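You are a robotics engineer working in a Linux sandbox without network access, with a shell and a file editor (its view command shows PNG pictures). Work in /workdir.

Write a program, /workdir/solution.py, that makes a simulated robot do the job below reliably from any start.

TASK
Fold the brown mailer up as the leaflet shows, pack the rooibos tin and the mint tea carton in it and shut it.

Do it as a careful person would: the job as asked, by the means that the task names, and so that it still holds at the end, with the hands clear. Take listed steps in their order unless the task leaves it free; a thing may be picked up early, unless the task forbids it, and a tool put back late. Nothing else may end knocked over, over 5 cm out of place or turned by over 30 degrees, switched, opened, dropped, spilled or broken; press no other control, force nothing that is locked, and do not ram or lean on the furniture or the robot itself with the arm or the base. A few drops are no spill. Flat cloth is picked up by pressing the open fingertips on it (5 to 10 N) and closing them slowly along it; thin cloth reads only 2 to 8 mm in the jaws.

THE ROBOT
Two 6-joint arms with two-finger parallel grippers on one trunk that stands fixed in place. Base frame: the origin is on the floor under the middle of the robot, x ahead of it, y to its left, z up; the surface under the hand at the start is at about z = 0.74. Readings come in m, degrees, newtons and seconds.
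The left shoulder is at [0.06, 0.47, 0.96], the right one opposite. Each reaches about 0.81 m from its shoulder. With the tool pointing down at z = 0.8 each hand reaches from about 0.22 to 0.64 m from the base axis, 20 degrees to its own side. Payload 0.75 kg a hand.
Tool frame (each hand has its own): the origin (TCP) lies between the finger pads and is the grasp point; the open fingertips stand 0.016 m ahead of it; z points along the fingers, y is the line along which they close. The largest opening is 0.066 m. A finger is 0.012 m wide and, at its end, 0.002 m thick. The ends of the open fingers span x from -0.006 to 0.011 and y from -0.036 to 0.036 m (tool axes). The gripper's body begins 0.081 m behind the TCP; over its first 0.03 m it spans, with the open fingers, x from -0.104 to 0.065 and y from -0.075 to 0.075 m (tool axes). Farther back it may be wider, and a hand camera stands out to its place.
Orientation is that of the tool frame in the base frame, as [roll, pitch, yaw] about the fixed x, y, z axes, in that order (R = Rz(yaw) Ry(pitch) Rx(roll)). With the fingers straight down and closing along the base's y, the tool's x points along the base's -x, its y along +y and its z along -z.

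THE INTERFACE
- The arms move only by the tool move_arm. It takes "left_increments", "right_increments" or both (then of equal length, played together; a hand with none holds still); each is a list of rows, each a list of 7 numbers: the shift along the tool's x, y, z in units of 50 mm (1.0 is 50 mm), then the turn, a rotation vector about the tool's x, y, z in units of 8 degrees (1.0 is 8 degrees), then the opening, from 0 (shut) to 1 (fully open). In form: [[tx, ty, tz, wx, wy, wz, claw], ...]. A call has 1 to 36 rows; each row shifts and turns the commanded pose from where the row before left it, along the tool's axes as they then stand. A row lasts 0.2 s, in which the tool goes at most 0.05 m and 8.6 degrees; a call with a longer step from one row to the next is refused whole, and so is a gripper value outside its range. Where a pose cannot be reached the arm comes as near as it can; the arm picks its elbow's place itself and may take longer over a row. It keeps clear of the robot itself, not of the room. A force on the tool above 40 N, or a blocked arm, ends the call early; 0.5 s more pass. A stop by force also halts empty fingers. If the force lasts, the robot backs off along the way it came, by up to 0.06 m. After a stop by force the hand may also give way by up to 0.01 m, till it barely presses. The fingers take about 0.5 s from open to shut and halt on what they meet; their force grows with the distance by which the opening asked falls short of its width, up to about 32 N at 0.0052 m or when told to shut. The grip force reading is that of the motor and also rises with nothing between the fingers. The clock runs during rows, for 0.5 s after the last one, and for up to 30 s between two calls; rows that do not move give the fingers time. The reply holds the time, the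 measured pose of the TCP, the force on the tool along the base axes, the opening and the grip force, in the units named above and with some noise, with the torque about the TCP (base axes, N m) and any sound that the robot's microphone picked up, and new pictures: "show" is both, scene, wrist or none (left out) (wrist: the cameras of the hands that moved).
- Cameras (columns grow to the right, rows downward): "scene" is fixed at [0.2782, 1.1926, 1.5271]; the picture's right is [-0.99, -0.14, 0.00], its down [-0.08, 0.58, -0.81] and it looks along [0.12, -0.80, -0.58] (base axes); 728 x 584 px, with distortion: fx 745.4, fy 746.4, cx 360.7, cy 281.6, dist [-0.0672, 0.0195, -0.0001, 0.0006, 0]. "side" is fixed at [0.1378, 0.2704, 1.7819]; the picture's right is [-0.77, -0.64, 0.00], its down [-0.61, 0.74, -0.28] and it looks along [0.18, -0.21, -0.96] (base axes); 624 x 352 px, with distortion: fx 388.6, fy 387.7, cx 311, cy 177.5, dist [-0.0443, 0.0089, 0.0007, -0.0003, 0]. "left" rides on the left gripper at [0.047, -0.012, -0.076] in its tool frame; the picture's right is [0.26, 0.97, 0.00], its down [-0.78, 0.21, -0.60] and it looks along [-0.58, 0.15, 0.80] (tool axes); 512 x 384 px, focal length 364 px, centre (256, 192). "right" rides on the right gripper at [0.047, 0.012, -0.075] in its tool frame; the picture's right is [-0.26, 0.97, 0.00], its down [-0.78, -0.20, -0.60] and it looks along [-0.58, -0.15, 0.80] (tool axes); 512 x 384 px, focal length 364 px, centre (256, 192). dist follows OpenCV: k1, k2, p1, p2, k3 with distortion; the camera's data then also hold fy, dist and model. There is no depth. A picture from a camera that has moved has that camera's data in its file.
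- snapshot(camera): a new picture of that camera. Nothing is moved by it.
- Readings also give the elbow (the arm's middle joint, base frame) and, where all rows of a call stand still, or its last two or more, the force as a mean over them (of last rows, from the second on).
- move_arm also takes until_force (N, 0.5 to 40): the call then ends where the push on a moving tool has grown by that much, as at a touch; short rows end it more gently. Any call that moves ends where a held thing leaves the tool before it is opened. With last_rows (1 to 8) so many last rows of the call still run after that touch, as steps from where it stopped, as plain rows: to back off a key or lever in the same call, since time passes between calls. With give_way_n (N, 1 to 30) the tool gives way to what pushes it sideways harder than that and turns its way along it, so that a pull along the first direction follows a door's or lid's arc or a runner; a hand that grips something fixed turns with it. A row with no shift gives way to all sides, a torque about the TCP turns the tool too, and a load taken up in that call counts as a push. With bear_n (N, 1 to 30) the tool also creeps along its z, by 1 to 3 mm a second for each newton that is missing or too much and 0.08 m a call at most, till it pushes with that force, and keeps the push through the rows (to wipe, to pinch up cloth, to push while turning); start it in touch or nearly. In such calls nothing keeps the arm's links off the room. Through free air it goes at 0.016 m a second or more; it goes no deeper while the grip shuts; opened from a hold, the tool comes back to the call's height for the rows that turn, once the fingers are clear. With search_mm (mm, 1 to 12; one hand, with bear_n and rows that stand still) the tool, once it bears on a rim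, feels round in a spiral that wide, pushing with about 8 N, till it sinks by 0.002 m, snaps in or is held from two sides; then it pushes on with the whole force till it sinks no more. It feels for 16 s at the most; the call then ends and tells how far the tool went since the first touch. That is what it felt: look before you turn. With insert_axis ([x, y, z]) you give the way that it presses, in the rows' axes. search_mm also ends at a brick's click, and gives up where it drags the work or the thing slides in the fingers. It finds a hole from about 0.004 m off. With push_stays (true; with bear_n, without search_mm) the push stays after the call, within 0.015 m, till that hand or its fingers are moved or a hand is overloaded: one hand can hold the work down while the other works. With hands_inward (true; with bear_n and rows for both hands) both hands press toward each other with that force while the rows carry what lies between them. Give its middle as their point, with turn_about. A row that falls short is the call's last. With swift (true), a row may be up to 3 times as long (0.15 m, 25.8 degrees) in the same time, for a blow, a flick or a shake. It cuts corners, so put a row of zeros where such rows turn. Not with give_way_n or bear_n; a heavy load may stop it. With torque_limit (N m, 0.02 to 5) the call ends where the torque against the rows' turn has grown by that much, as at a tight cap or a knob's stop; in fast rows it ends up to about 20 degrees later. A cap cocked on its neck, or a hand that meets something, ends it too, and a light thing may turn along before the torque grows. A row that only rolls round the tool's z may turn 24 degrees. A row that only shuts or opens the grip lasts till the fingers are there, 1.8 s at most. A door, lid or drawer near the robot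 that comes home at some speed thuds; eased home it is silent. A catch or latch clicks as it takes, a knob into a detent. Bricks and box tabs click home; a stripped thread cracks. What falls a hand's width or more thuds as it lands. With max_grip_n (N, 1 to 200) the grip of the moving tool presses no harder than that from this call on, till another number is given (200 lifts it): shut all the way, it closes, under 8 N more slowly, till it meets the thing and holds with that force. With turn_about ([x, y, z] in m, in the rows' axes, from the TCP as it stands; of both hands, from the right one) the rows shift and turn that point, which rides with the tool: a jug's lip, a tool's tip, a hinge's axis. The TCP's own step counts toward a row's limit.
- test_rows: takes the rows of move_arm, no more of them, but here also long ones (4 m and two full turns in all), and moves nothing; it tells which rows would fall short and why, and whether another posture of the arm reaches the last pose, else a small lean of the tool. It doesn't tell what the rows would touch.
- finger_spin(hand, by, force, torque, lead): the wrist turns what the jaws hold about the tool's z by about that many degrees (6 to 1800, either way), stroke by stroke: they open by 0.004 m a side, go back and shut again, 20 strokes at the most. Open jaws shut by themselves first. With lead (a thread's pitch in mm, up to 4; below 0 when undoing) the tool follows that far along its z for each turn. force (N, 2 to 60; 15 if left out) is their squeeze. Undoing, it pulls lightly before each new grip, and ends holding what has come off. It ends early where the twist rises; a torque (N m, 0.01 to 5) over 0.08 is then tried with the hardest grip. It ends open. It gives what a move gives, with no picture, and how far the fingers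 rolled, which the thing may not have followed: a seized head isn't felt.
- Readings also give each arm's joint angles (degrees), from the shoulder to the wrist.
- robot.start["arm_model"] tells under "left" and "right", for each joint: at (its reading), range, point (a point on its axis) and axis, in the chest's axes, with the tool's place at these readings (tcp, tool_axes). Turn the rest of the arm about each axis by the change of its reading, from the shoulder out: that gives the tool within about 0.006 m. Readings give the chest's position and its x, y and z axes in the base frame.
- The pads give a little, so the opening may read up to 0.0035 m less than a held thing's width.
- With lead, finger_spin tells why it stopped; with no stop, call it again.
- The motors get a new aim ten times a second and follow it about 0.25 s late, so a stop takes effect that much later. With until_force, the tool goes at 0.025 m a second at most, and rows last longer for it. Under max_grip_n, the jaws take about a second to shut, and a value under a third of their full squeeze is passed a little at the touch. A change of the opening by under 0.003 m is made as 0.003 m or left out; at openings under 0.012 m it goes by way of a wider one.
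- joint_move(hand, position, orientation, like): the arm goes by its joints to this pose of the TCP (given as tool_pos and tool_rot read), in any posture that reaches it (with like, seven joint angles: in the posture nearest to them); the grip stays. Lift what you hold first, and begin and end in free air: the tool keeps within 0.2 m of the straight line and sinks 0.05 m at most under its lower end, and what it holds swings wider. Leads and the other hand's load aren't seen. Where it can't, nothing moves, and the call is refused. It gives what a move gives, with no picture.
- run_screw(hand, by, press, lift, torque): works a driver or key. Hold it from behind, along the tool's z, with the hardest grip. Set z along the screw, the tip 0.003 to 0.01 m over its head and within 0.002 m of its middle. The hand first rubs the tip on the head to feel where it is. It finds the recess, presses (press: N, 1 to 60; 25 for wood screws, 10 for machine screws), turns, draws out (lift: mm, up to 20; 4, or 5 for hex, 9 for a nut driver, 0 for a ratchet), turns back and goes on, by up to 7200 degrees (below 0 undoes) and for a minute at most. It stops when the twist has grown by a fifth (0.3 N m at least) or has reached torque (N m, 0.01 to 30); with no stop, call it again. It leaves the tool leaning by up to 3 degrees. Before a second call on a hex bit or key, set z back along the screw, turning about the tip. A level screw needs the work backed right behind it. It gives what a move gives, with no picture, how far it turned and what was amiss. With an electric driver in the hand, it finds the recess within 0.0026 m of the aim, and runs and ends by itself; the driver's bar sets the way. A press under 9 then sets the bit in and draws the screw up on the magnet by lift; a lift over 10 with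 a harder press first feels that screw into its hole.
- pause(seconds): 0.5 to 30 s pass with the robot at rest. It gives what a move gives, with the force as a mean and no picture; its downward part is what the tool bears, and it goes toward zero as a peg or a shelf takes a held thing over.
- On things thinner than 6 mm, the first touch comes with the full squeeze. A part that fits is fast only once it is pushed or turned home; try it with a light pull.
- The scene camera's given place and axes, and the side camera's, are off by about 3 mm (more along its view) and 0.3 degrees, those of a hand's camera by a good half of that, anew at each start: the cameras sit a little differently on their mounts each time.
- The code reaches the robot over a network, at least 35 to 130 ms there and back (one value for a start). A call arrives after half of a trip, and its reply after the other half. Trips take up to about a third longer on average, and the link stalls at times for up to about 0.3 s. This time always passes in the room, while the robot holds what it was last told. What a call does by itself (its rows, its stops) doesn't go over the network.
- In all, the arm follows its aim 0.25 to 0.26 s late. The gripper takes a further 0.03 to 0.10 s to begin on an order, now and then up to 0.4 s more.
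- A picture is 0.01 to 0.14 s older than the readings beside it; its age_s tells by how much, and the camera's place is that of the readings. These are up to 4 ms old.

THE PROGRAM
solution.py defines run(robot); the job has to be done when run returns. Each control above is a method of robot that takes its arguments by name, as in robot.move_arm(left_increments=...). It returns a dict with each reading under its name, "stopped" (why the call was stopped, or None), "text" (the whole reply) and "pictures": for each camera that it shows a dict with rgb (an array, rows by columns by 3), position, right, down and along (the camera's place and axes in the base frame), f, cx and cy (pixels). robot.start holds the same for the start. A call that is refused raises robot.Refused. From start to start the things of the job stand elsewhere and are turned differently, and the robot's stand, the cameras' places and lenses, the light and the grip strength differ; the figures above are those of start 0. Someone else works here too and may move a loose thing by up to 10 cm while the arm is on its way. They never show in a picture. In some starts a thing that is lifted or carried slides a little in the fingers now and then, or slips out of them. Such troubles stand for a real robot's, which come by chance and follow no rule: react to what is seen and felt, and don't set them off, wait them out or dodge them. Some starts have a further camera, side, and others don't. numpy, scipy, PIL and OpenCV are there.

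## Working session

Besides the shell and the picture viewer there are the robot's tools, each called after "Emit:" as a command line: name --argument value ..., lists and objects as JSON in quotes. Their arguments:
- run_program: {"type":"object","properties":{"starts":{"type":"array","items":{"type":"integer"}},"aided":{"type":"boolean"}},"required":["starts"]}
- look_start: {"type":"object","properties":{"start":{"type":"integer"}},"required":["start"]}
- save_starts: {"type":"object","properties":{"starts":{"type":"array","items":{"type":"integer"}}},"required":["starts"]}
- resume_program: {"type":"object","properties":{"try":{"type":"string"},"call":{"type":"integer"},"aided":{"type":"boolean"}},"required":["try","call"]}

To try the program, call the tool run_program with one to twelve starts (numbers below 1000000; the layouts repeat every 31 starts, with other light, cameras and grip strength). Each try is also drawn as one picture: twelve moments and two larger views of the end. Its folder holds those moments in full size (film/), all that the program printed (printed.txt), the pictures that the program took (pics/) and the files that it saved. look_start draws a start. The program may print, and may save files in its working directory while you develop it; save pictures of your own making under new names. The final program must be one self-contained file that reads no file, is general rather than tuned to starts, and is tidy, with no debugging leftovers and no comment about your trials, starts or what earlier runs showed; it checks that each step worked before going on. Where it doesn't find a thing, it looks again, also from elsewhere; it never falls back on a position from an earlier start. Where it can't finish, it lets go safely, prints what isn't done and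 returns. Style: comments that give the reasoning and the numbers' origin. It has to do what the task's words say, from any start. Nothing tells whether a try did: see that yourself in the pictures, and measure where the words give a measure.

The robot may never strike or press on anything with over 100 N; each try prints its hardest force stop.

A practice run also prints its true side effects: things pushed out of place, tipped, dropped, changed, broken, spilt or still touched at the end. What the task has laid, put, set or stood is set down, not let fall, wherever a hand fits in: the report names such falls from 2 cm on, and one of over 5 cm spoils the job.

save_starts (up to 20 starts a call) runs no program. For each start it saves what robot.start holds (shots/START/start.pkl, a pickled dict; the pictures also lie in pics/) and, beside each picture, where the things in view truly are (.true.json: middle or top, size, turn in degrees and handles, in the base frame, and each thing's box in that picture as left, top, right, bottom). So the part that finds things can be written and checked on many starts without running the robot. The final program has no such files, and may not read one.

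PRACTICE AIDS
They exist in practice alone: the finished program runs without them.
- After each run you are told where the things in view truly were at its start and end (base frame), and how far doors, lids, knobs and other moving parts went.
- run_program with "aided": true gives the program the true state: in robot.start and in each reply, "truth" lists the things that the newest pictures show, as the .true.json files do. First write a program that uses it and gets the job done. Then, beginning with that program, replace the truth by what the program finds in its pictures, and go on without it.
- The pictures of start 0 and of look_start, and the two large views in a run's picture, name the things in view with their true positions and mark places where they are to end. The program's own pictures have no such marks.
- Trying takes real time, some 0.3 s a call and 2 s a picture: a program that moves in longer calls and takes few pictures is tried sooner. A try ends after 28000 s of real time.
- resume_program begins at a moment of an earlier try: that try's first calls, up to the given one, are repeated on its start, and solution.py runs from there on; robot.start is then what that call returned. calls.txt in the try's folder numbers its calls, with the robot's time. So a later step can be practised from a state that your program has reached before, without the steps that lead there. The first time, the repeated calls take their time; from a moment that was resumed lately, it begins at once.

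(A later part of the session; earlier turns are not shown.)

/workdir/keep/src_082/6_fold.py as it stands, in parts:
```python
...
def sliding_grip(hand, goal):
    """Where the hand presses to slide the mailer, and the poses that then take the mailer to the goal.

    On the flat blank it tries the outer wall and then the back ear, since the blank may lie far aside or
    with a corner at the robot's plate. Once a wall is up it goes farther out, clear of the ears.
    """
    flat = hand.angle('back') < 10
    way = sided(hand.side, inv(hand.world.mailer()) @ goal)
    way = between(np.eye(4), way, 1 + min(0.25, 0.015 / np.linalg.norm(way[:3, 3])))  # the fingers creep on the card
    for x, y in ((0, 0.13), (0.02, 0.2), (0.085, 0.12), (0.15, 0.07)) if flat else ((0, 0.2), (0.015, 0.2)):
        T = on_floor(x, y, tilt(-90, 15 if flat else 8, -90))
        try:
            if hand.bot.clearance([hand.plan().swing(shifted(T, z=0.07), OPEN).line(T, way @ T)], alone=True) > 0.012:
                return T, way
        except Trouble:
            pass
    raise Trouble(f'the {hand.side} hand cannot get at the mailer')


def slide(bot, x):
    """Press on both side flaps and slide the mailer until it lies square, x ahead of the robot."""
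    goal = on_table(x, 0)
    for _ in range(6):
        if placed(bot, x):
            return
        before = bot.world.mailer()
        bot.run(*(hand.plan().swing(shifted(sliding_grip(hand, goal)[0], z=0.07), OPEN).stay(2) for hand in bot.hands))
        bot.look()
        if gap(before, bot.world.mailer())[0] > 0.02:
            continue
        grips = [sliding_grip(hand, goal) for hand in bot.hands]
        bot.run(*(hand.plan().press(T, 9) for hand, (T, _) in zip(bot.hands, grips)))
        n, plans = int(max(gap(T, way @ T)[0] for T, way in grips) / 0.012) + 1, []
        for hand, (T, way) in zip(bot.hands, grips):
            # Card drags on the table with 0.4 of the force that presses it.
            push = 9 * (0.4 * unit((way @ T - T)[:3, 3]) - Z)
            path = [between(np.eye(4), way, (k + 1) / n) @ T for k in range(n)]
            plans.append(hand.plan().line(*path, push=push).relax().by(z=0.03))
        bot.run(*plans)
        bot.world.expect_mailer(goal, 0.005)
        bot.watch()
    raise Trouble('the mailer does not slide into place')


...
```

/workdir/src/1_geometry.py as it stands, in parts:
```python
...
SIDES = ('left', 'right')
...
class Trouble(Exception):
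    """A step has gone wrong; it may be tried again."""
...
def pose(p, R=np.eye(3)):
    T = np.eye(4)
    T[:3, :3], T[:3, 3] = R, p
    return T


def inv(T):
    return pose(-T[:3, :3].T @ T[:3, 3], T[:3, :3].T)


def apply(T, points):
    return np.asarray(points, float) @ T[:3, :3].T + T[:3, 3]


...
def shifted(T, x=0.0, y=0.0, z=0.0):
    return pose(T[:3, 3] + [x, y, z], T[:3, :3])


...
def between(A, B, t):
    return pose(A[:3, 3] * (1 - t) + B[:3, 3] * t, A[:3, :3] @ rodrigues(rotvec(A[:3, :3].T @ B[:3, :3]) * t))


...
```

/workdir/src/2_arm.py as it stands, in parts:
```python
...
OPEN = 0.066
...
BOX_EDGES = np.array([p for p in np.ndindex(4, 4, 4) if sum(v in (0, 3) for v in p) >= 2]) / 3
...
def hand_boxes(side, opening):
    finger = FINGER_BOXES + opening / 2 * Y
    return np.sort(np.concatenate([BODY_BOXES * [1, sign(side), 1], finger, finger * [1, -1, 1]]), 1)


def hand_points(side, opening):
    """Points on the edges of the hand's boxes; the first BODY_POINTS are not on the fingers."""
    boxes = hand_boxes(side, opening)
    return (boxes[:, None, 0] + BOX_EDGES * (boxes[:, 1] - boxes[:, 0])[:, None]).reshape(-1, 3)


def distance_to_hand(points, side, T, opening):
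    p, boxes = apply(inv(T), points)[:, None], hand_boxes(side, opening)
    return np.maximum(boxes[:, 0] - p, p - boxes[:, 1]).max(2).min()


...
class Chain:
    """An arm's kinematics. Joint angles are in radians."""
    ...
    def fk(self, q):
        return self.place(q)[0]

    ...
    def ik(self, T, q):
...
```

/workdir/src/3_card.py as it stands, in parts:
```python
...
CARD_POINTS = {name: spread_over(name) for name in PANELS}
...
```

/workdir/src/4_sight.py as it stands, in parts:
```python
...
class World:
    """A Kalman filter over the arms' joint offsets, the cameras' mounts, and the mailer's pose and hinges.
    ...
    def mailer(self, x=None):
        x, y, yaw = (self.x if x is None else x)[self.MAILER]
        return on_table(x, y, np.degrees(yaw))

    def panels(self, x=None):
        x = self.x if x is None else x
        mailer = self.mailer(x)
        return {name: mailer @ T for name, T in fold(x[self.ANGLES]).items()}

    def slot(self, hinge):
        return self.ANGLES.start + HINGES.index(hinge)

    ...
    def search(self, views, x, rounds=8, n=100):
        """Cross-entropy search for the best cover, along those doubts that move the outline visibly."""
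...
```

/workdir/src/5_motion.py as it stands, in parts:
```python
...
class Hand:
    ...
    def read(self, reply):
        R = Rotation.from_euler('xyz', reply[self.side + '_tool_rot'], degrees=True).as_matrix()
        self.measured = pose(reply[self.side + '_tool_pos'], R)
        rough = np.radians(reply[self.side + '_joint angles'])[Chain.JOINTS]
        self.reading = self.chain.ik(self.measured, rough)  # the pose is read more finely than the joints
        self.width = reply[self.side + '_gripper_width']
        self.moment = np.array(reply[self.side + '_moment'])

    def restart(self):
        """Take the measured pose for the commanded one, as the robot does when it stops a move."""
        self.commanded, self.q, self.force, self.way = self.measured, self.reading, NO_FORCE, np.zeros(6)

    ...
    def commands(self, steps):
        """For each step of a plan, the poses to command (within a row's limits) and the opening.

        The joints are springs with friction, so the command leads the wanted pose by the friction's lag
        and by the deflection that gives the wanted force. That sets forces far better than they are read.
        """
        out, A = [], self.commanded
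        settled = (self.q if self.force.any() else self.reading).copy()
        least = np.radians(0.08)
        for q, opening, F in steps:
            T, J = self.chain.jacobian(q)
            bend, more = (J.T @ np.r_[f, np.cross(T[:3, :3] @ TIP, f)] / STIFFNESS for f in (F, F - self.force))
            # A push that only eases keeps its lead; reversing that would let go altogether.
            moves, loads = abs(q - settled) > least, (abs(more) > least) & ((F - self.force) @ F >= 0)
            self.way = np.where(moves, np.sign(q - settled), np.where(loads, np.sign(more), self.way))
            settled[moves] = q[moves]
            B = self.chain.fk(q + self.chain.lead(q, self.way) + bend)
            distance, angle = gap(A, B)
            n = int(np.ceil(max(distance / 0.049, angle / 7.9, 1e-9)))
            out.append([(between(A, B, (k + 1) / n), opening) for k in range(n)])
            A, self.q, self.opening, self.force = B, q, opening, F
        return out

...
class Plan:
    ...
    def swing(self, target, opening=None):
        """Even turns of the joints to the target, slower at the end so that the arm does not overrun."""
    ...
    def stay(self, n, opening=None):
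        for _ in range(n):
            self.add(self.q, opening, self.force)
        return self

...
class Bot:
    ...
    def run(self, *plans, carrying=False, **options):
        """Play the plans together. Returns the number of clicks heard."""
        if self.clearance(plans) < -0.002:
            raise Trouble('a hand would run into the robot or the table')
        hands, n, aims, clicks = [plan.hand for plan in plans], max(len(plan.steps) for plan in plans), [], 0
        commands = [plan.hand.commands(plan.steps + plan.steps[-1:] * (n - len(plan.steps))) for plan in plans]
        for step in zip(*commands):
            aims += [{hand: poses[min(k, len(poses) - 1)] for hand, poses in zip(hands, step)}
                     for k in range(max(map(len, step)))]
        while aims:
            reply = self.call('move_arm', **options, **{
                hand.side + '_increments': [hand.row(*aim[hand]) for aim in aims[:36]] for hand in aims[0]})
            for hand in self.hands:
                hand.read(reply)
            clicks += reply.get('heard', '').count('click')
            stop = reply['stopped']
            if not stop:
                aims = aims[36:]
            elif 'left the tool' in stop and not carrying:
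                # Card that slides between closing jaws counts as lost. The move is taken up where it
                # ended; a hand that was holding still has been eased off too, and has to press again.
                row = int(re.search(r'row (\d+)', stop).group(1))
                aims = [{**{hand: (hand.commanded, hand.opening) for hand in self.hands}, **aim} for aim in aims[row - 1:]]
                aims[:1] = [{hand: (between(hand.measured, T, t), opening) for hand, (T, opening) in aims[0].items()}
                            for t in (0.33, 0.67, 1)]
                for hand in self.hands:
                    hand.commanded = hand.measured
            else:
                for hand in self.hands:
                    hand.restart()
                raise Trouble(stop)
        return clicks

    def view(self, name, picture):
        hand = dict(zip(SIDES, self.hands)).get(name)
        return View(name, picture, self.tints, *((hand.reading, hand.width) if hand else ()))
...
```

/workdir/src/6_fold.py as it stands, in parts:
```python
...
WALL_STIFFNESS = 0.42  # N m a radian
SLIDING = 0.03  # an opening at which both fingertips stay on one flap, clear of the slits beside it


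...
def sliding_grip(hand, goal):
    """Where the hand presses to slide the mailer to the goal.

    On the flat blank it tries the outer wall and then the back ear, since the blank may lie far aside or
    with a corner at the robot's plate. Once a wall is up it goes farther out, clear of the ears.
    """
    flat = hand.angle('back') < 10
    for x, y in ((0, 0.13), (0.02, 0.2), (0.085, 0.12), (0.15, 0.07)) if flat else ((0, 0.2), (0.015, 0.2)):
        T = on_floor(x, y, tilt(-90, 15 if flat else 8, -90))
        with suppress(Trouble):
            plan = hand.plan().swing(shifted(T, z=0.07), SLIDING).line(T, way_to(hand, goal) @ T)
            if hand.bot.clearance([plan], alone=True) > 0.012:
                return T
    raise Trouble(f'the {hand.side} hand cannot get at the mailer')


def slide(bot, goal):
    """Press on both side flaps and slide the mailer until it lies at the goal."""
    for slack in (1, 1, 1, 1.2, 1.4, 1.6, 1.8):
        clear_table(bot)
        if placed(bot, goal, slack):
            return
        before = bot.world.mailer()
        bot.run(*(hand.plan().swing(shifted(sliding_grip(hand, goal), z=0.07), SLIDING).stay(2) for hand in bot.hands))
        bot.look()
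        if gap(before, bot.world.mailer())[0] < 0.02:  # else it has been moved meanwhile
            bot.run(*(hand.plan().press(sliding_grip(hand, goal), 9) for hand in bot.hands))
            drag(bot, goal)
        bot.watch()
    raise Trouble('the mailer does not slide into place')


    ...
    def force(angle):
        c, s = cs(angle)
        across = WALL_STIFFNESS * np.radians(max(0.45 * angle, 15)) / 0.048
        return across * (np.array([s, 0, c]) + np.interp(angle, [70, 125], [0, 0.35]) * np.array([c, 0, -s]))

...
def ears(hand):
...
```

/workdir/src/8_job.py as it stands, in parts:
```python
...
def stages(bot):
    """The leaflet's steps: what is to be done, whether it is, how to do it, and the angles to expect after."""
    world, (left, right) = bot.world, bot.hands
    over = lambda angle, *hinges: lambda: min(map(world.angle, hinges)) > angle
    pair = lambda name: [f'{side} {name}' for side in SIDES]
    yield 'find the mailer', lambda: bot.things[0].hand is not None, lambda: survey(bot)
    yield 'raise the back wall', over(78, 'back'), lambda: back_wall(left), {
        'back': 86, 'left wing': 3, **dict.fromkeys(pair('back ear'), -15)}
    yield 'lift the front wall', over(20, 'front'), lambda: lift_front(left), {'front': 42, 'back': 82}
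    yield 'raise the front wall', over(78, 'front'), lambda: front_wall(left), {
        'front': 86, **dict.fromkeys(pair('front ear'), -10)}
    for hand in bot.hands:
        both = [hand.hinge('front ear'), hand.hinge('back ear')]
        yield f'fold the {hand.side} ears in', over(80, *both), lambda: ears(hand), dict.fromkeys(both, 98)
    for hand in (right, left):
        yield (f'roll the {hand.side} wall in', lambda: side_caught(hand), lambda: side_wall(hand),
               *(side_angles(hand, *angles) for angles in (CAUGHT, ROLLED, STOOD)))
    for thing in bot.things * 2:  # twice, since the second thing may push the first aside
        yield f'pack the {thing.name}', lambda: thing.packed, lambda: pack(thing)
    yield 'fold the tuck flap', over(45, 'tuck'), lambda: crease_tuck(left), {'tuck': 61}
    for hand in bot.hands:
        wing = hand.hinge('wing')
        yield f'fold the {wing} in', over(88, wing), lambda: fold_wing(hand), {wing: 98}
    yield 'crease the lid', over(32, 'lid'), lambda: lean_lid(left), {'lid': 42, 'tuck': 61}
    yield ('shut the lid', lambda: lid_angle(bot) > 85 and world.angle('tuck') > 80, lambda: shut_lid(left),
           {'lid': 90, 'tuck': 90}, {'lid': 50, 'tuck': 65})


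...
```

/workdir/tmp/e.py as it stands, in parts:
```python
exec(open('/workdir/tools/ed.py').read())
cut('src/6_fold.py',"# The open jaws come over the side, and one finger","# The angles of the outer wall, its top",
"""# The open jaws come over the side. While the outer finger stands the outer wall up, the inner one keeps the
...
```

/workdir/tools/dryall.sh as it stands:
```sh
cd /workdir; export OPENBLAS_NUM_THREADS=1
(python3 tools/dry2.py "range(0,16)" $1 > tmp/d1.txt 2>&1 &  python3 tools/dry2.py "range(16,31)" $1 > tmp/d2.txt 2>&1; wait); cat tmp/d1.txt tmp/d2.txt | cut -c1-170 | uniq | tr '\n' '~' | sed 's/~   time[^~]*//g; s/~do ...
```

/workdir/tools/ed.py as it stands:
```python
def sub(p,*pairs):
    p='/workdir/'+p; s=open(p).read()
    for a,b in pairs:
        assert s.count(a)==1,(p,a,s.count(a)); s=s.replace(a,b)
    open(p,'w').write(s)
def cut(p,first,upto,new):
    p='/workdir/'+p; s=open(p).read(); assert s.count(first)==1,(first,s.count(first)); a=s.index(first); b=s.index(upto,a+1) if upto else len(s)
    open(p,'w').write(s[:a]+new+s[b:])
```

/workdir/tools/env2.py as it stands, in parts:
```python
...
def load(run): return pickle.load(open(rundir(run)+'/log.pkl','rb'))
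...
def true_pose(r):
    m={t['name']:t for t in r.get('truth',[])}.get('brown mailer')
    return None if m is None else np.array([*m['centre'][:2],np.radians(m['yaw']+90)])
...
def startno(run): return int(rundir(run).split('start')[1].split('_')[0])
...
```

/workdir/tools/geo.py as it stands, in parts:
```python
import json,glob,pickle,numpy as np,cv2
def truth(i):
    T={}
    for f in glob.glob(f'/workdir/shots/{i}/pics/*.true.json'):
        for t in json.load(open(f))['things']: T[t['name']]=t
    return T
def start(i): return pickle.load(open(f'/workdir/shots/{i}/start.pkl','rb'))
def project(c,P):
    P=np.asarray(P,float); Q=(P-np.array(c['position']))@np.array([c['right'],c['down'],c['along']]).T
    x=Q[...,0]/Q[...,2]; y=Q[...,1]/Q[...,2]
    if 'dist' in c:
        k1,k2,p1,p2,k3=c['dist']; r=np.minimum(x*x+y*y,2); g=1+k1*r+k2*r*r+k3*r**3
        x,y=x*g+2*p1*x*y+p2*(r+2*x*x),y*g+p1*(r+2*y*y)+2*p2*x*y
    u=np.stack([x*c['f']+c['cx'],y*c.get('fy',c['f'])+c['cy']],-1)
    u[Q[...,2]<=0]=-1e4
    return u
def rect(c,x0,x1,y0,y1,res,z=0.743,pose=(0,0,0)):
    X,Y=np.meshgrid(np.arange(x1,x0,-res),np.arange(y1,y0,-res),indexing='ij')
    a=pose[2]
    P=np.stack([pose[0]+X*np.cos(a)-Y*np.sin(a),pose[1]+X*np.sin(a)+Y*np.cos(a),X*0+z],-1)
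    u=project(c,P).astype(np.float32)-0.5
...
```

```bash
cd /workdir && for s in 103 104 106; do grep -A9 "raise the front wall from" runs/088_start$s/out.txt | cut -c1-330; done; python3 - <<'E'
exec(open('/workdir/tools/env2.py').read())
for s,n in ((103,132),(104,138),(106,145)):
    L=load(f'088_start{s}')
    l=[l for l in L if l['n']==n][0]
    print(l['r']['text'][:900]); print()
E
```

```text
== raise the front wall from #128 t=288
#129 front_wall r 26 40 17 w66.0
#130 front_wall l -102 72 52 w66.0
#131 front_wall l -95 72 52 w66.0
#132 push_front<front_wall l -14 86 64 w65.2 r 26 41 18 w66.0 | Lfear=-16 front=142 Rfear=-16 ODD {'stopped in row 19 (right hand)': 'the force on the tool passed its limit at 40 N (the readings are from after the stop); the commanded pose is now the measured one'}
trouble: stopped in row 19 (right hand): the force on the tool passed its limit at 40 N (the readings are from after the stop); the commanded pose is now the measured one
#133 withdraw l -14 86 65 w65.6 r 26 41 18 w66.0 | box(453 -1 -3) Lfear=-11 Rfear=-11
#134 withdraw l -12 249 121 w66.0 | box(494 10 -24) front=78 Rfear=-2 Lfear=-2
#135 withdraw r 10 249 122 w66.0
#136 watch l -9 248 122 w66.0 r 10 250 120 w66.0
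== raise the front wall from #134 t=300
#135 front_wall r 25 41 18 w65.8 RF(16 17 19)
#136 front_wall l -100 74 52 w66.0 | box(448 -4 -3)
#137 front_wall l -93 75 53 w66.0
#138 push_front<front_wall l -11 86 63 w65.3 r 26 44 18 w65.8 | box(452 -6 -5) Lfear=-21 front=144 Rfear=-21 ODD {'stopped in row 20 (right hand)': 'the force on the tool passed its limit at 40 N (the readings are from after the stop); the commanded pose is now the measured one'}
trouble: stopped in row 20 (right hand): the force on the tool passed its limit at 40 N (the readings are from after the stop); the commanded pose is now the measured one
#139 withdraw l -11 86 64 w65.4 r 26 43 18 w66.0 | Lfear=-15 Rfear=-15
#140 withdraw l -14 250 120 w66.0 | box(488 12 -27) back=80 front=79 Rfear=-6 Lfear=-6
#141 withdraw r 13 248 123 w66.0
#142 watch l -14 250 119 w66.0 r 12 249 119 w66.0
== raise the front wall from #141 t=312
#142 front_wall r 26 41 19 w65.9
#143 front_wall l -101 72 53 w65.9
#144 front_wall l -95 72 52 w65.9
#145 push_front<front_wall l -13 85 63 w65.1 r 25 43 20 w65.9 | box(451 2 -3) Lfear=-16 front=142 Rfear=-16 ODD {'stopped in row 19 (right hand)': 'the force on the tool passed its limit at 40 N (the readings are from after the stop); the commanded pose is now the measured one'}
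trouble: stopped in row 19 (right hand): the force on the tool passed its limit at 40 N (the readings are from after the stop); the commanded pose is now the measured one
#146 withdraw l -13 85 64 w65.5 r 25 42 20 w65.9 | Lfear=-12 Rfear=-12
#147 withdraw l -14 249 122 w65.9 | box(488 11 -25) front=78 Rfear=-2 Lfear=-2
#148 withdraw r 14 248 121 w65.9
#149 watch l -14 248 121 w65.9 r 13 248 122 w65.9
clock: 310.1
left_tool_pos: [0.443, 0.0894, 0.8047]
left_tool_rot: [-130.2, -17.4, -94.2]
left_contact_force: [-0.1, 0.0, 2.7]
left_moment: [-0.06, 0.32, -0.22]
left_gripper_width: 0.0652
left_grasp_force: 0.0
left_joint angles: [54.8, 36.1, 0.0, 106.9, -106.2, 29.1, -114.9]
left_elbow: [0.19, 0.286, 1.167]
right_tool_pos: [0.4789, -0.0476, 0.7576]
right_tool_rot: [-179.5, -16.8, -5.3]
right_contact_force: [-4.7, -6.0, 2.1]
right_moment: [0.42, -0.05, 0.08]
right_gripper_width: 0.066
right_grasp_force: 0.2
right_joint angles: [49.7, 57.3, 0.0, 56.9, -16.1, 56.6, -117.3]
right_elbow: [0.2441, -0.2531, 1.072]
left joints allow a turn about the tool's z of: [60.0, -290.0]
right joints allow a turn about the tool's z of: [290.0, -50.0]
chest position: [-0.0001, -0.0001, 0.96]
chest axes: [[1.0, 0.0, 0.0003], [0.0, 1.0, 0.0], [-0.0003, 0.0, 1.0]]
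stops so far: 1, the hardest at 40 N
stopped i

clock: 322.6
left_tool_pos: [0.4628, 0.1116, 0.8034]
left_tool_rot: [-131.4, -21.6, -84.7]
left_contact_force: [1.7, -1.7, 4.5]
left_mean force: [-17.99, 13.99, 21.56]
left_moment: [-0.03, 0.43, -0.23]
left_gripper_width: 0.0653
left_grasp_force: 0.0
left_joint angles: [52.4, 36.7, 0.0, 106.1, -102.6, 31.0, -110.6]
left_elbow: [0.1981, 0.2898, 1.1649]
right_tool_pos: [0.4774, -0.0504, 0.758]
right_tool_rot: [179.3, -18.0, -4.2]
right_contact_force: [0.8, 0.9, 0.8]
right_mean force: [-5.89, -6.9, 19.55]
right_moment: [0.03, 0.03, -0.01]
right_gripper_width: 0.0658
right_grasp_force: 0.1
right_joint angles: [50.2, 56.7, 0.0, 58.2, -18.1, 56.3, -116.6]
right_elbow: [0.242, -0.252, 1.075]
left joints allow a turn about the tool's z of: [60.0, -280.0]
right joints allow a turn about the tool's z of: [290.0, -50.0]
chest position: [-0.0004, -0.0, 0.96]
chest axes: [[1.0, 0.0, 0.0002], [0.0, 1.

clock: 334.5
left_tool_pos: [0.4576, 0.1034, 0.8056]
left_tool_rot: [-129.6, -18.0, -90.3]
left_contact_force: [0.7, -0.8, 3.2]
left_moment: [-0.06, 0.43, -0.22]
left_gripper_width: 0.0651
left_grasp_force: 0.1
left_joint angles: [53.2, 36.4, 0.0, 106.5, -104.8, 30.9, -114.2]
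left_elbow: [0.195, 0.289, 1.1659]
right_tool_pos: [0.4735, -0.0366, 0.7607]
right_tool_rot: [178.5, -19.4, 2.7]
right_contact_force: [-1.2, -1.2, 4.4]
right_moment: [0.27, -0.07, 0.08]
right_gripper_width: 0.0659
right_grasp_force: 0.1
right_joint angles: [51.4, 57.0, 0.0, 57.5, -19.0, 55.1, -121.5]
right_elbow: [0.2372, -0.2479, 1.074]
left joints allow a turn about the tool's z of: [60.0, -290.0]
right joints allow a turn about the tool's z of: [290.0, -50.0]
chest position: [-0.0004, -0.0, 0.9602]
chest axes: [[1.0, 0.0, 0.0004], [0.0, 1.0, 0.0], [-0.0004, 0.0, 1.0]]
stops so far: 1, the hardest at 40 N
stopped 
```

```bash
cd /workdir && cat tools/env2.py | head -60; cat tools/f.py; grep -E "push_front" runs/089*/out.txt runs/090*/out.txt | cut -c1-200 | head -50
```

```text
import sys,glob,pickle,time; sys.path.insert(0,'/workdir/tools')
for f in sorted(glob.glob('/workdir/src/[1-8]_*.py')): exec(compile(open(f).read(),f,'exec'))
from geo import truth,start
np.set_printoptions(precision=3,suppress=True,linewidth=200)
def load(run): return pickle.load(open(rundir(run)+'/log.pkl','rb'))
def mkviews(W,r,tints,names=None):
    return [View(n,p,tints,*((W.chain[n].ik(read_pose(r,n),np.radians(r[n+'_joint angles'])[Chain.JOINTS]),r[n+'_gripper_width']) if n in SIDES else ())) for n,p in r['pictures'].items() if names is None or n in names]
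TRUE={'front wall':'front','back wall':'back','lid':'lid','lid flap':'tuck','tuck flap':'tuck'}
for _s in SIDES: TRUE.update({f'{_s} front ear':_s+' front ear',f'{_s} back ear':_s+' back ear',f'{_s} lid wing':_s+' wing',f'{_s} outer wall':_s+' outer',f'{_s} wall top':_s+' top',f'{_s} inner wall':_s+' inner'})
def true_angles(r): return {TRUE[t['name'][13:]]:t['now'] for t in r.get('truth',[]) if 'now' in t and t['name'][13:] in TRUE}
def true_pose(r):
    m={t['name']:t for t in r.get('truth',[])}.get('brown mailer')
    return None if m is None else np.array([*m['centre'][:2],np.radians(m['yaw']+90)])
def overlay(W,v,zoom=1.,x=None,gamma=.8):
    im=cv2.resize((255*(v.picture['rgb'][...,::-1]/255.)**gamma).astype(np.uint8),None,fx=zoom,fy=zoom,interpolation=cv2.INTER_CUBIC)
    P,k,u,n=W.edges(v,W.x if x is None else x); e,ok=v.find_edges(u,n,3)
    for p,g in zip(u,ok&(abs(e)<1.3)): cv2.circle(im,tuple(np.int32(((p+.5)*zoom-.5)*8)),8,(0,255,0) if g else (0,0,255),-1,cv2.LINE_AA,3)
    return im
def sheet(ims,cols=3,path='/workdir/tmp/v.png'):
    h,w=ims[0].shape[:2]; ims=[cv2.resize(i,(w,h),interpolation=cv2.INTER_AREA) for i in ims]; ims+=[ims[0]*0]*(-len(ims)%cols); cv2.imwrite(path,np.vstack([np.hstack(ims[i:i+cols]) for i in range(0,len(ims),cols)]))
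def rundir(run): return sorted(glob.glob(f'/workdir/runs/{run}*'))[0]
def startno(run): return int(rundir(run).split('start')[1].split('_')[0])
def picfile(run,L,n,name):
    F=sorted(glob.glob(rundir(run)+f'/pics/*_{name}.png'),key=lambda f:int(f.split('/')[-1].split('_')[0])); N=[l['n'] for l in L if name in l['r']['pictures']]
    return F[N.index(n)-len(N)] if n else F[0]
def pic(run,L,n,name):
    p=dict([l for l in L if l['n']==n][0]['r']['pictures'][name]); p['rgb']=cv2.imread(picfile(run,L,n,name))[...,::-1].copy(); return p
def getlook(run,n,k=0,L=None):
    """world (state before), views, look record"""
    L=L or load(run); l=[l for l in L if l['n']>=n and 'looks' in l][0]; lk=l['looks'][k]
    W=World(start(startno(run)%31)); W.x,W.P=lk['before'][0].copy(),lk['before'][1].copy()
    if 'clear' in lk: W.clear=np.unpackbits(lk['clear'])[:W.clear.size].reshape(W.clear.shape)>0
    V=[View(name,pic(run,L,m,name),dict(lk['tints']),q,w) for name,q,w,m in lk['views']]
    A={}
    for e in L:
        if l['n']-len(V)<e['n']<=l['n']: A.update(true_angles(e['r']))
    lk['true']=A; lk['n']=l['n']; return W,V,lk
import pickle,sys,glob
L=pickle.load(open(sorted(glob.glob(f'/workdir/runs/{sys.argv[1]}*'))[0]+'/log.pkl','rb'))
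for l in L:
    r=l['r']
    if int(sys.argv[2])<=l['n']<=int(sys.argv[3]) and 'clock' in r: print(l['n'],r['clock'],*[f"{s[0]} {[round(v*1e3) for v in r[s+'_tool_pos']]} F{[round(v) for v in r[s+'_contact_force']]} M{r[s+'_moment']}" for s in ('left','right') if len(sys.argv)<5 or s[0] in sys.argv[4]],(r['stopped'] or '')[:60])
runs/089_start103/out.txt:#132 push_front<front_wall l -88 72 67 w66.0 r 26 41 17 w66.0 RF(8 10 22) | front=41
runs/089_start103/out.txt:#133 push_front<front_wall l -74 76 79 w66.0 r 25 41 17 w66.0 RF(9 10 23) | front=62 Lbear=-12
runs/089_start103/out.txt:#134 push_front<front_wall l -55 81 83 w66.0 r 25 41 17 w66.0 RF(9 9 22) | front=85
runs/089_start103/out.txt:#135 push_front<front_wall l -33 87 79 w66.0 r 25 41 17 w66.0 RF(8 10 22) | front=111
runs/089_start103/out.txt:#136 push_front<front_wall l -18 87 68 w65.6 r 25 41 17 w66.0 | front=135
runs/089_start103/out.txt:#137 push_front<front_wall l -12 86 63 w64.8 LF(-15 12 18) r 26 42 17 w66.0 | Lfear=-18 front=144 Rfear=-18
runs/089_start103/out.txt:#138 push_front<front_wall l -11 86 61 w64.8 r 26 42 17 w66.0 | Lfear=-28 front=147 Rfear=-28
runs/089_start103/out.txt:#139 push_front<front_wall l -11 86 61 w64.8 r 26 42 17 w66.0
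runs/089_start103/out.txt:#140 push_front<front_wall l -11 86 61 w64.8 r 26 42 17 w66.0 | Lfear=-30 Rfear=-30
runs/089_start103/out.txt:#141 push_front<front_wall l -11 86 61 w64.8 r 26 42 17 w66.0
runs/089_start103/out.txt:#142 push_front<front_wall l -10 86 60 w64.8 r 26 42 17 w66.0 | Lfear=-33 Rfear=-33
runs/089_start103/out.txt:#143 push_front<front_wall l -10 86 60 w64.8 r 26 42 17 w66.0
runs/089_start103/out.txt:#144 push_front<front_wall l -10 86 60 w65.2 r 26 42 17 w66.0
runs/089_start103/out.txt:#145 push_front<front_wall l -10 86 60 w65.2 r 26 42 17 w66.0 | Lfear=-35 Rfear=-35
runs/089_start103/out.txt:#146 push_front<front_wall l -10 86 60 w65.2 r 26 42 17 w66.0
runs/089_start103/out.txt:#147 push_front<front_wall l -10 86 60 w65.2 r 26 42 17 w66.0
runs/089_start103/out.txt:#148 push_front<front_wall l -10 86 60 w65.2 r 26 42 17 w66.0
runs/089_start103/out.txt:#149 push_front<front_wall l -10 86 60 w65.2 r 26 42 17 w66.0 | box(453 -1 -3)
runs/089_start103/out.txt:#150 push_front<front_wall l -10 86 60 w65.2 r 26 42 17 w66.0 | Lfear=-37 Rfear=-37
runs/089_start103/out.txt:#151 push_front<front_wall l -10 86 60 w65.2 r 26 42 17 w66.0
runs/089_start103/out.txt:#152 push_front<front_wall l -10 86 60 w65.2 r 26 42 17 w66.0 | front=149
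runs/089_start103/out.txt:#153 push_front<front_wall l -10 86 59 w65.2 r 26 42 17 w66.0
runs/089_start103/out.txt:#154 push_front<front_wall l -10 86 59 w64.8 r 26 42 17 w66.0
runs/089_start103/out.txt:#155 push_front<front_wall l -10 86 59 w64.8 r 26 42 17 w66.0
runs/089_start103/out.txt:#156 push_front<front_wall l -10 86 59 w64.8 r 26 42 17 w66.0
runs/089_start103/out.txt:#157 push_front<front_wall l -10 86 59 w64.8 r 26 42 17 w66.0 | Lfear=-40 Rfear=-40
runs/089_start103/out.txt:#158 push_front<front_wall l -10 86 59 w64.8 r 26 42 17 w66.0
runs/089_start103/out.txt:#159 push_front<front_wall l -10 86 59 w64.8 r 26 42 17 w66.0
runs/089_start103/out.txt:#160 push_front<front_wall l -9 86 59 w64.8 r 26 42 17 w66.0
runs/089_start103/out.txt:#161 push_front<front_wall l -9 86 59 w64.8 r 26 42 17 w66.0
runs/089_start103/out.txt:#162 push_front<front_wall l -9 86 59 w64.8 r 26 42 17 w66.0
runs/089_start103/out.txt:#163 push_front<front_wall l -9 86 59 w64.8 r 26 42 17 w66.0
runs/089_start103/out.txt:#164 push_front<front_wall l -9 86 59 w64.8 r 26 42 17 w66.0
runs/089_start103/out.txt:#165 push_front<front_wall l -9 86 59 w64.8 r 26 42 17 w66.0
runs/089_start103/out.txt:#166 push_front<front_wall l -9 86 59 w64.8 r 26 42 17 w66.0
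runs/089_start103/out.txt:#167 push_front<front_wall l -9 86 59 w64.8 r 26 42 17 w66.0
runs/089_start103/out.txt:#168 push_front<front_wall l -31 88 81 w66.0 r 26 42 17 w66.0 | Lfear=-21 front=112 Rfear=-21
runs/089_start103/out.txt:#169 push_front<front_wall l -62 78 83 w66.0 r 26 42 17 w66.0 | front=90
runs/089_start103/out.txt:#170 push_front<front_wall l -77 105 143 w66.0 r 26 42 18 w66.0
runs/089_start103/out.txt:#171 push_front<front_wall l -76 119 162 w66.0 r 26 42 18 w66.0
runs/089_start103/out.txt:#172 push_front<front_wall r 28 39 19 w66.0
runs/089_start103/out.txt:#173 push_front<front_wall r 27 40 93 w66.0
runs/089_start103/out.txt:#174 push_front<front_wall r 28 100 109 w66.0
runs/089_start103/out.txt:#175 push_front<front_wall r 28 145 117 w66.0
runs/089_start103/out.txt:#176 push_front<front_wall r 23 172 111 w66.0
runs/089_start103/out.txt:#177 push_front<front_wall r 17 199 108 w66.0
runs/089_start103/out.txt:#178 push_front<front_wall r 13 218 110 w66.0
runs/089_start103/out.txt:#179 push_front<front_wall r 9 238 114 w66.0
runs/089_start103/out.txt:#180 push_front<front_wall r 10 247 120 w66.0
runs/090_start103/out.txt:#132 push_front<front_wall l -12 86 62 w64.4 LF(-15 11 19) r 26 41 17 w66.0 | Lfear=-19 front=144 Lbear=-12 Rfear=-19
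```

```bash
cd /workdir && cat > tmp/hh.py <<'E'
exec(open('/workdir/tools/env2.py').read())
def read_pose(r,s): return pose(r[s+'_tool_pos'],Rotation.from_euler('xyz',r[s+'_tool_rot'],degrees=True).as_matrix())
for run,n in (('088_start103',132),('088_start104',138),('088_start106',145),('088_start100',150),('088_start102',143),('088_start107',126),('088_start110',179)):
    L=load(run); l=[l for l in L if l['n']==n][0]; r=l['r']
    W=World(start(startno(run)%31)); W.x=l['x']
    P={}
    for s in SIDES:
        q=W.chain[s].ik(read_pose(r,s),np.radians(r[s+'_joint angles'])[Chain.JOINTS]); P[s]=W.chain[s].fk(q+W.x[World.OFFSETS[s]])
    pts=apply(P['left'],hand_points('left',OPEN))
    p,boxes=apply(inv(P['right']),pts)[:,None],hand_boxes('right',OPEN)
    d=np.maximum(boxes[:,0]-p,p-boxes[:,1]).max(2); i,j=np.unravel_index(d.argmin(),d.shape)
    pts2=apply(P['right'],hand_points('right',OPEN)); p,boxes=apply(inv(P['left']),pts2)[:,None],hand_boxes('left',OPEN)
    d2=np.maximum(boxes[:,0]-p,p-boxes[:,1]).max(2); i2,j2=np.unravel_index(d2.argmin(),d2.shape)
    W.x[W.slot('front')]=np.radians(146)
    card=apply(W.panels()['front'],CARD_POINTS['front'])
    print(run,'L box',i//len(BOX_EDGES),'to R box',j,round(d.min()*1e3,1),apply(inv(W.mailer()),pts[i])*1e3,'| R box',i2//len(BOX_EDGES),'to L',j2,round(d2.min()*1e3,1),'| wall to holder',round(distance_to_hand(card,'right',P['right'],OPEN)*1e3,1), 'box',W.x[W.MAILER]*[1e3,1e3,57.3],true_pose(r))
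E
python3 tmp/hh.py
```

```text
088_start103 L box 3 to R box 0 25.6 [-73.381  40.714 124.279] | R box 0 to L 4 29.9 | wall to holder 4.8 box [454.278   0.106  -2.302] [ 0.453  0.    -0.052]
088_start104 L box 3 to R box 0 23.7 [-63.331  43.904 131.118] | R box 0 to L 3 30.1 | wall to holder 4.9 box [454.124  -1.147  -2.861] [ 0.452 -0.006 -0.087]
088_start106 L box 3 to R box 0 22.9 [-64.331  42.296 131.906] | R box 0 to L 3 28.4 | wall to holder 4.4 box [453.99    0.94   -2.891] [ 0.451  0.002 -0.052]
088_start100 L box 3 to R box 0 20.7 [-61.067  43.162 128.883] | R box 0 to L 3 26.4 | wall to holder 3.4 box [450.937  -0.576  -3.565] [ 0.455 -0.001 -0.07 ]
088_start102 L box 3 to R box 0 21.6 [-60.723  44.251 129.943] | R box 0 to L 3 25.8 | wall to holder 3.1 box [449.705   0.89   -2.329] [ 0.448 -0.002 -0.052]
088_start107 L box 3 to R box 0 20.2 [-61.946  46.117 128.837] | R box 0 to L 3 26.2 | wall to holder 4.5 box [450.596  -0.672  -2.809] [ 0.45   0.003 -0.052]
088_start110 L box 3 to R box 0 18.7 [-59.128  45.746 127.994] | R box 0 to L 3 23.3 | wall to holder 1.6 box [453.079  -0.854  -3.245] [ 0.456 -0.001 -0.07 ]
```

```bash
cd /workdir && grep -h -B1 "^trouble: stopped" runs/08[3-8]*/out.txt | grep -v "^--" | sed -E "s/ODD.*//; s/\(the readings.*//" | cut -c1-200; cat tools/build.py
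```

```text
#224 roll_side<side_wall l 20 96 49 e 2 0 5 w8.6 | Ltop=72 
trouble: stopped in row 3 (left hand): the force on the tool passed its limit at 40 N 
#235 roll_side<side_wall l 22 74 85 e 4 -17 41 w46.4 | Lbear=98 Lfear=98 
trouble: stopped in row 5 (left hand): the force on the tool passed its limit at 40 N 
#90 drag<slide l 80 211 19 e -52 -11 -30 w65.3 r 101 186 20 e -74 11 -30 w65.7 | box(393 -2 -3) 
trouble: stopped in row 11 (right hand): the force on the tool passed its limit at 40 N 
#75 lift_back<back_wall l 104 104 77 e 39 8 -12 w13.9 | Lwing=37 back=48 lid=1 
trouble: stopped in row 5 (right hand): the force on the tool passed its limit at 40 N 
#175 pry<stand_side r -15 206 19 e 0 12 -1 w66.0 
trouble: stopped in row 6 (right hand): the force on the tool passed its limit at 40 N 
#46 carry<move l 147 347 55 w15.3 | rooi(249 377 0 -179) 
trouble: stopped in row 8 (left hand): the held thing left the tool; the commanded pose is now the measured one
#132 push_front<front_wall l -14 86 64 w65.2 r 26 41 18 w66.0 | Lfear=-16 front=142 Rfear=-16 
trouble: stopped in row 19 (right hand): the force on the tool passed its limit at 40 N 
#138 push_front<front_wall l -11 86 63 w65.3 r 26 44 18 w65.8 | box(452 -6 -5) Lfear=-21 front=144 Rfear=-21 
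trouble: stopped in row 20 (right hand): the force on the tool passed its limit at 40 N 
#115 drag<slide l 11 199 20 e -155 -0 -29 w29.5 r 9 201 19 e -140 2 -30 w30.0 | box(320 1 0) 
trouble: stopped in row 3 (right hand): the force on the tool passed its limit at 40 N 
#220 pry<stand_side r -20 203 20 e -5 8 -0 w65.7 
trouble: stopped in row 6 (right hand): the force on the tool passed its limit at 40 N 
#145 push_front<front_wall l -13 85 63 w65.1 r 25 43 20 w65.9 | box(451 2 -3) Lfear=-16 front=142 Rfear=-16 
trouble: stopped in row 19 (right hand): the force on the tool passed its limit at 40 N 
#201 pinch<fold_ear r -50 101 46 e 7 10 -3 w0.0 | box(409 6 0) Rfear=96 front=66 
trouble: stopped in row 8 (left hand): the force on the tool passed its limit at 40 N 
#35 carry<move l 79 431 55 e 1 -3 -0 w8.8 | rooi(517 255 0 -4) 
trouble: stopped in row 9 (left hand): the held thing left the tool; the commanded pose is now the measured one
#120 drag<slide l 16 198 21 e -143 -7 -29 w29.4 r 12 199 19 e -136 6 -30 w30.0 | box(331 -4 -1) 
trouble: stopped in row 3 (right hand): the force on the tool passed its limit at 40 N 
#133 drag<slide l 7 201 21 e -141 -5 -29 w30.0 r 7 200 19 e -133 8 -30 w29.7 | box(340 -3 -1) 
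trouble: stopped in row 3 (right hand): the force on the tool passed its limit at 40 N 
#316 carry<move l -83 286 73 w14.6 | rooi(284 296 0 130) 
trouble: stopped in row 11 (left hand): the held thing left the tool; the commanded pose is now the measured one
# build.py [final] [resume=RUN:CALL] [spy=func:rows,...] [until=text] [extra=file]
import sys,glob,pickle,base64
A=dict((a.split('=',1)+[''])[:2] for a in sys.argv[1:])
src=''.join(open(f).read() for f in sorted(glob.glob('/workdir/src/[1-8]_*.py')))
if 'final' not in A:
    st=arm=None
    if 'resume' in A:
        run,n=A['resume'].split(':'); R=sorted(glob.glob(f'/workdir/runs/{run}*'))[0]
        st=base64.b64encode([l for l in pickle.load(open(R+'/log.pkl','rb')) if l['n']==int(n)][0]['state']).decode()
        arm=pickle.load(open(f"/workdir/shots/{int(R.split('start')[1].split('_')[0])%31}/start.pkl",'rb'))['arm_model']
    spy={k:int(v) for k,v in (x.split(':') for x in A.get('spy','').split(',') if x)}
    if 'tries' in A: src=src.replace('            for _ in range(5):\n                if not done():','            for _ in range(%s):\n                if not done():'%A['tries'])
    if 'extra' in A: src+='\n'+open(A['extra']).read()
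    src+=open('/workdir/dev/hook.py').read()+f"STATE={st!r}\nARM={arm!r}\nSPY={spy!r}\nUNTIL={A.get('until')!r}\n"
compile(src,'solution.py','exec'); open('/workdir/solution.py','w').write(src)
```

```bash
cd /workdir && python3 - <<'E'
import sys; sys.path.insert(0,'tools')
from ed import *
sub('src/5_motion.py',
('''        """For each step of a plan, the poses to command (within a row's limits) and the opening.
''','''        """For each step of a plan, the poses to command (within a row's limits), the opening and the force.
'''),
("out.append([(between(A, B, (k + 1) / n), opening) for k in range(n)])","out.append([(between(A, B, (k + 1) / n), opening, F) for k in range(n)])"),
('''        """Play the plans together. Returns the number of clicks heard."""
''','''        """Play the plans together. Returns the number of clicks heard.

        Two kinds of stop are no mishap, and the move is taken up where it ended. Card that slides between
        closing jaws counts as lost. And a hand that presses on purpose reads up to 20 N of friction on top,
        so that a mere jolt can trip the limit; that is let pass once.
        """
'''),
("        while aims:\n            reply","        jolted = False\n        while aims:\n            reply"),
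("[hand.row(*aim[hand]) for aim in aims[:36]]","[hand.row(*aim[hand][:2]) for aim in aims[:36]]"),
('''            if not stop:
                aims = aims[36:]
            elif 'left the tool' in stop and not carrying:
                # Card that slides between closing jaws counts as lost. The move is taken up where it
                # ended; a hand that was holding still has been eased off too, and has to press again.
                row = int(re.search(r'row (\\d+)', stop).group(1))
                aims = [{**{hand: (hand.commanded, hand.opening) for hand in self.hands}, **aim} for aim in aims[row - 1:]]
                aims[:1] = [{hand: (between(hand.measured, T, t), opening) for hand, (T, opening) in aims[0].items()}
                            for t in (0.33, 0.67, 1)]
                for hand in self.hands:
                    hand.commanded = hand.measured
            else:
                for hand in self.hands:
                    hand.restart()
                raise Trouble(stop)
        return clicks
''','''            if not stop:
                aims = aims[36:]
                continue
            # A stop also eases off a hand that was holding still, which then has to press again.
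            row, still = re.search(r'row (\\d+)', stop), {h: (h.commanded, h.opening, h.force) for h in self.hands}
            aims = [{**still, **aim} for aim in aims[int(row[1]) - 1 if row else 0:]] or [still]
            jolt = not jolted and any(f'({hand.side} hand): the force' in stop and np.linalg.norm(F) > 8
                                      for hand, (_, _, F) in aims[0].items())
            if not (jolt or ('left the tool' in stop and not carrying)):
                for hand in self.hands:
                    hand.restart()
                raise Trouble(stop)
            aims[:1] = [{hand: (between(hand.measured, T, t), *rest) for hand, (T, *rest) in aims[0].items()}
                        for t in (0.33, 0.67, 1)]
            jolted |= jolt
            for hand in self.hands:
                hand.commanded = hand.measured
        return clicks
'''))
sub('src/6_fold.py',
("SLIDING = 0.03  # an opening at which both fingertips stay on one flap, clear of the slits beside it\n",""),
("swing(shifted(T, z=0.07), SLIDING)","swing(shifted(T, z=0.07), OPEN)"),
("z=0.07), SLIDING).stay(2)","z=0.07), OPEN).stay(2)"),
('''    On the flat blank it tries the outer wall and then the back ear, since the blank may lie far aside or
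    with a corner at the robot's plate. Once a wall is up it goes farther out, clear of the ears.
''','''    On the flat blank it tries places from the outer wall to the lid, since the blank may lie far aside or
    with a corner at the robot's plate. Once a wall is up it goes farther out, clear of the ears.
'''),
('''    for x, y in ((0, 0.13), (0.02, 0.2), (0.085, 0.12), (0.15, 0.07)) if flat else ((0, 0.2), (0.015, 0.2)):
''','''    places = [(0, 0.13), (0.015, 0.2), (0.058, 0.125), (0.118, 0.105), (0.15, 0.07)] if flat else [(0, 0.2), (0.015, 0.2)]
    for x, y in places:
'''))
sub('src/8_job.py',("over(78, 'front')","over(85, 'front')"),("over(88, wing)","over(82, wing)"))
E
grep -n "SLIDING" src/*.py; python3 tools/build.py && sh tools/dryall.sh | grep -v OK
```

```text
(no output)
```

```bash
cd /workdir && (sh tools/dryall.sh m | grep -v OK | head -20); python3 tools/build.py; tail -5 solution.py | cut -c1-100; cp -r src keep/src_091
```

```text
start 0 mint -> [ 0.265 -0.285] -180
  moved left wing [ 0.29  0.09 -0.09]
trouble: the right hand cannot reach [0.277 0.09  0.844] line:134/come:88/back_wall:210 box [ 0.29   0.089 -0.087] q [  69.   76.   -0.   -0.  104. -106.]
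  moved front [ 0.5   0.05 -0.08]
  moved left front ear [ 0.49  0.05 -0.06]
  moved right outer [ 0.42 -0.09  0.21]
  moved right outer [ 0.33 -0.11 -0.22]
trouble: the right hand cannot reach [ 0.294 -0.301  0.845] swing:140/roll_side:413/side_wall:466 box [ 0.325 -0.107 -0.216] q [  28.   -7.  153.   67.   12. -177.]
  moved right outer [ 0.38 -0.19 -0.21]
  moved left outer [0.47 0.03 0.14]
  moved tuck [ 0.47  0.03 -0.01]
  moved right wing [ 0.47 -0.01  0.08]
start 1 tin -> [0.26  0.285] 180
  moved front [0.4  0.09 0.01]
  moved right front ear [ 0.5  -0.01  0.02]
  moved right outer [ 0.36 -0.1   0.06]
  moved right outer [ 0.45 -0.15  0.24]
trouble: the right hand cannot reach [ 0.483 -0.231  0.789] line:134/follow_cage:405/roll_side:413 box [ 0.446 -0.153  0.239] q [ 29.  29. 118. 175.   5.  25.]
start 2 tin -> [0.35 0.4 ] 0 mint -> [ 0.54  -0.285] 0
  moved front [ 0.5  -0.   -0.08]
        print('real',time.strftime('%H:%M:%S',time.gmtime(t)),round(time.time()-t)); pickle.dump(DEV
STATE=None
ARM=None
SPY={}
UNTIL=None
```

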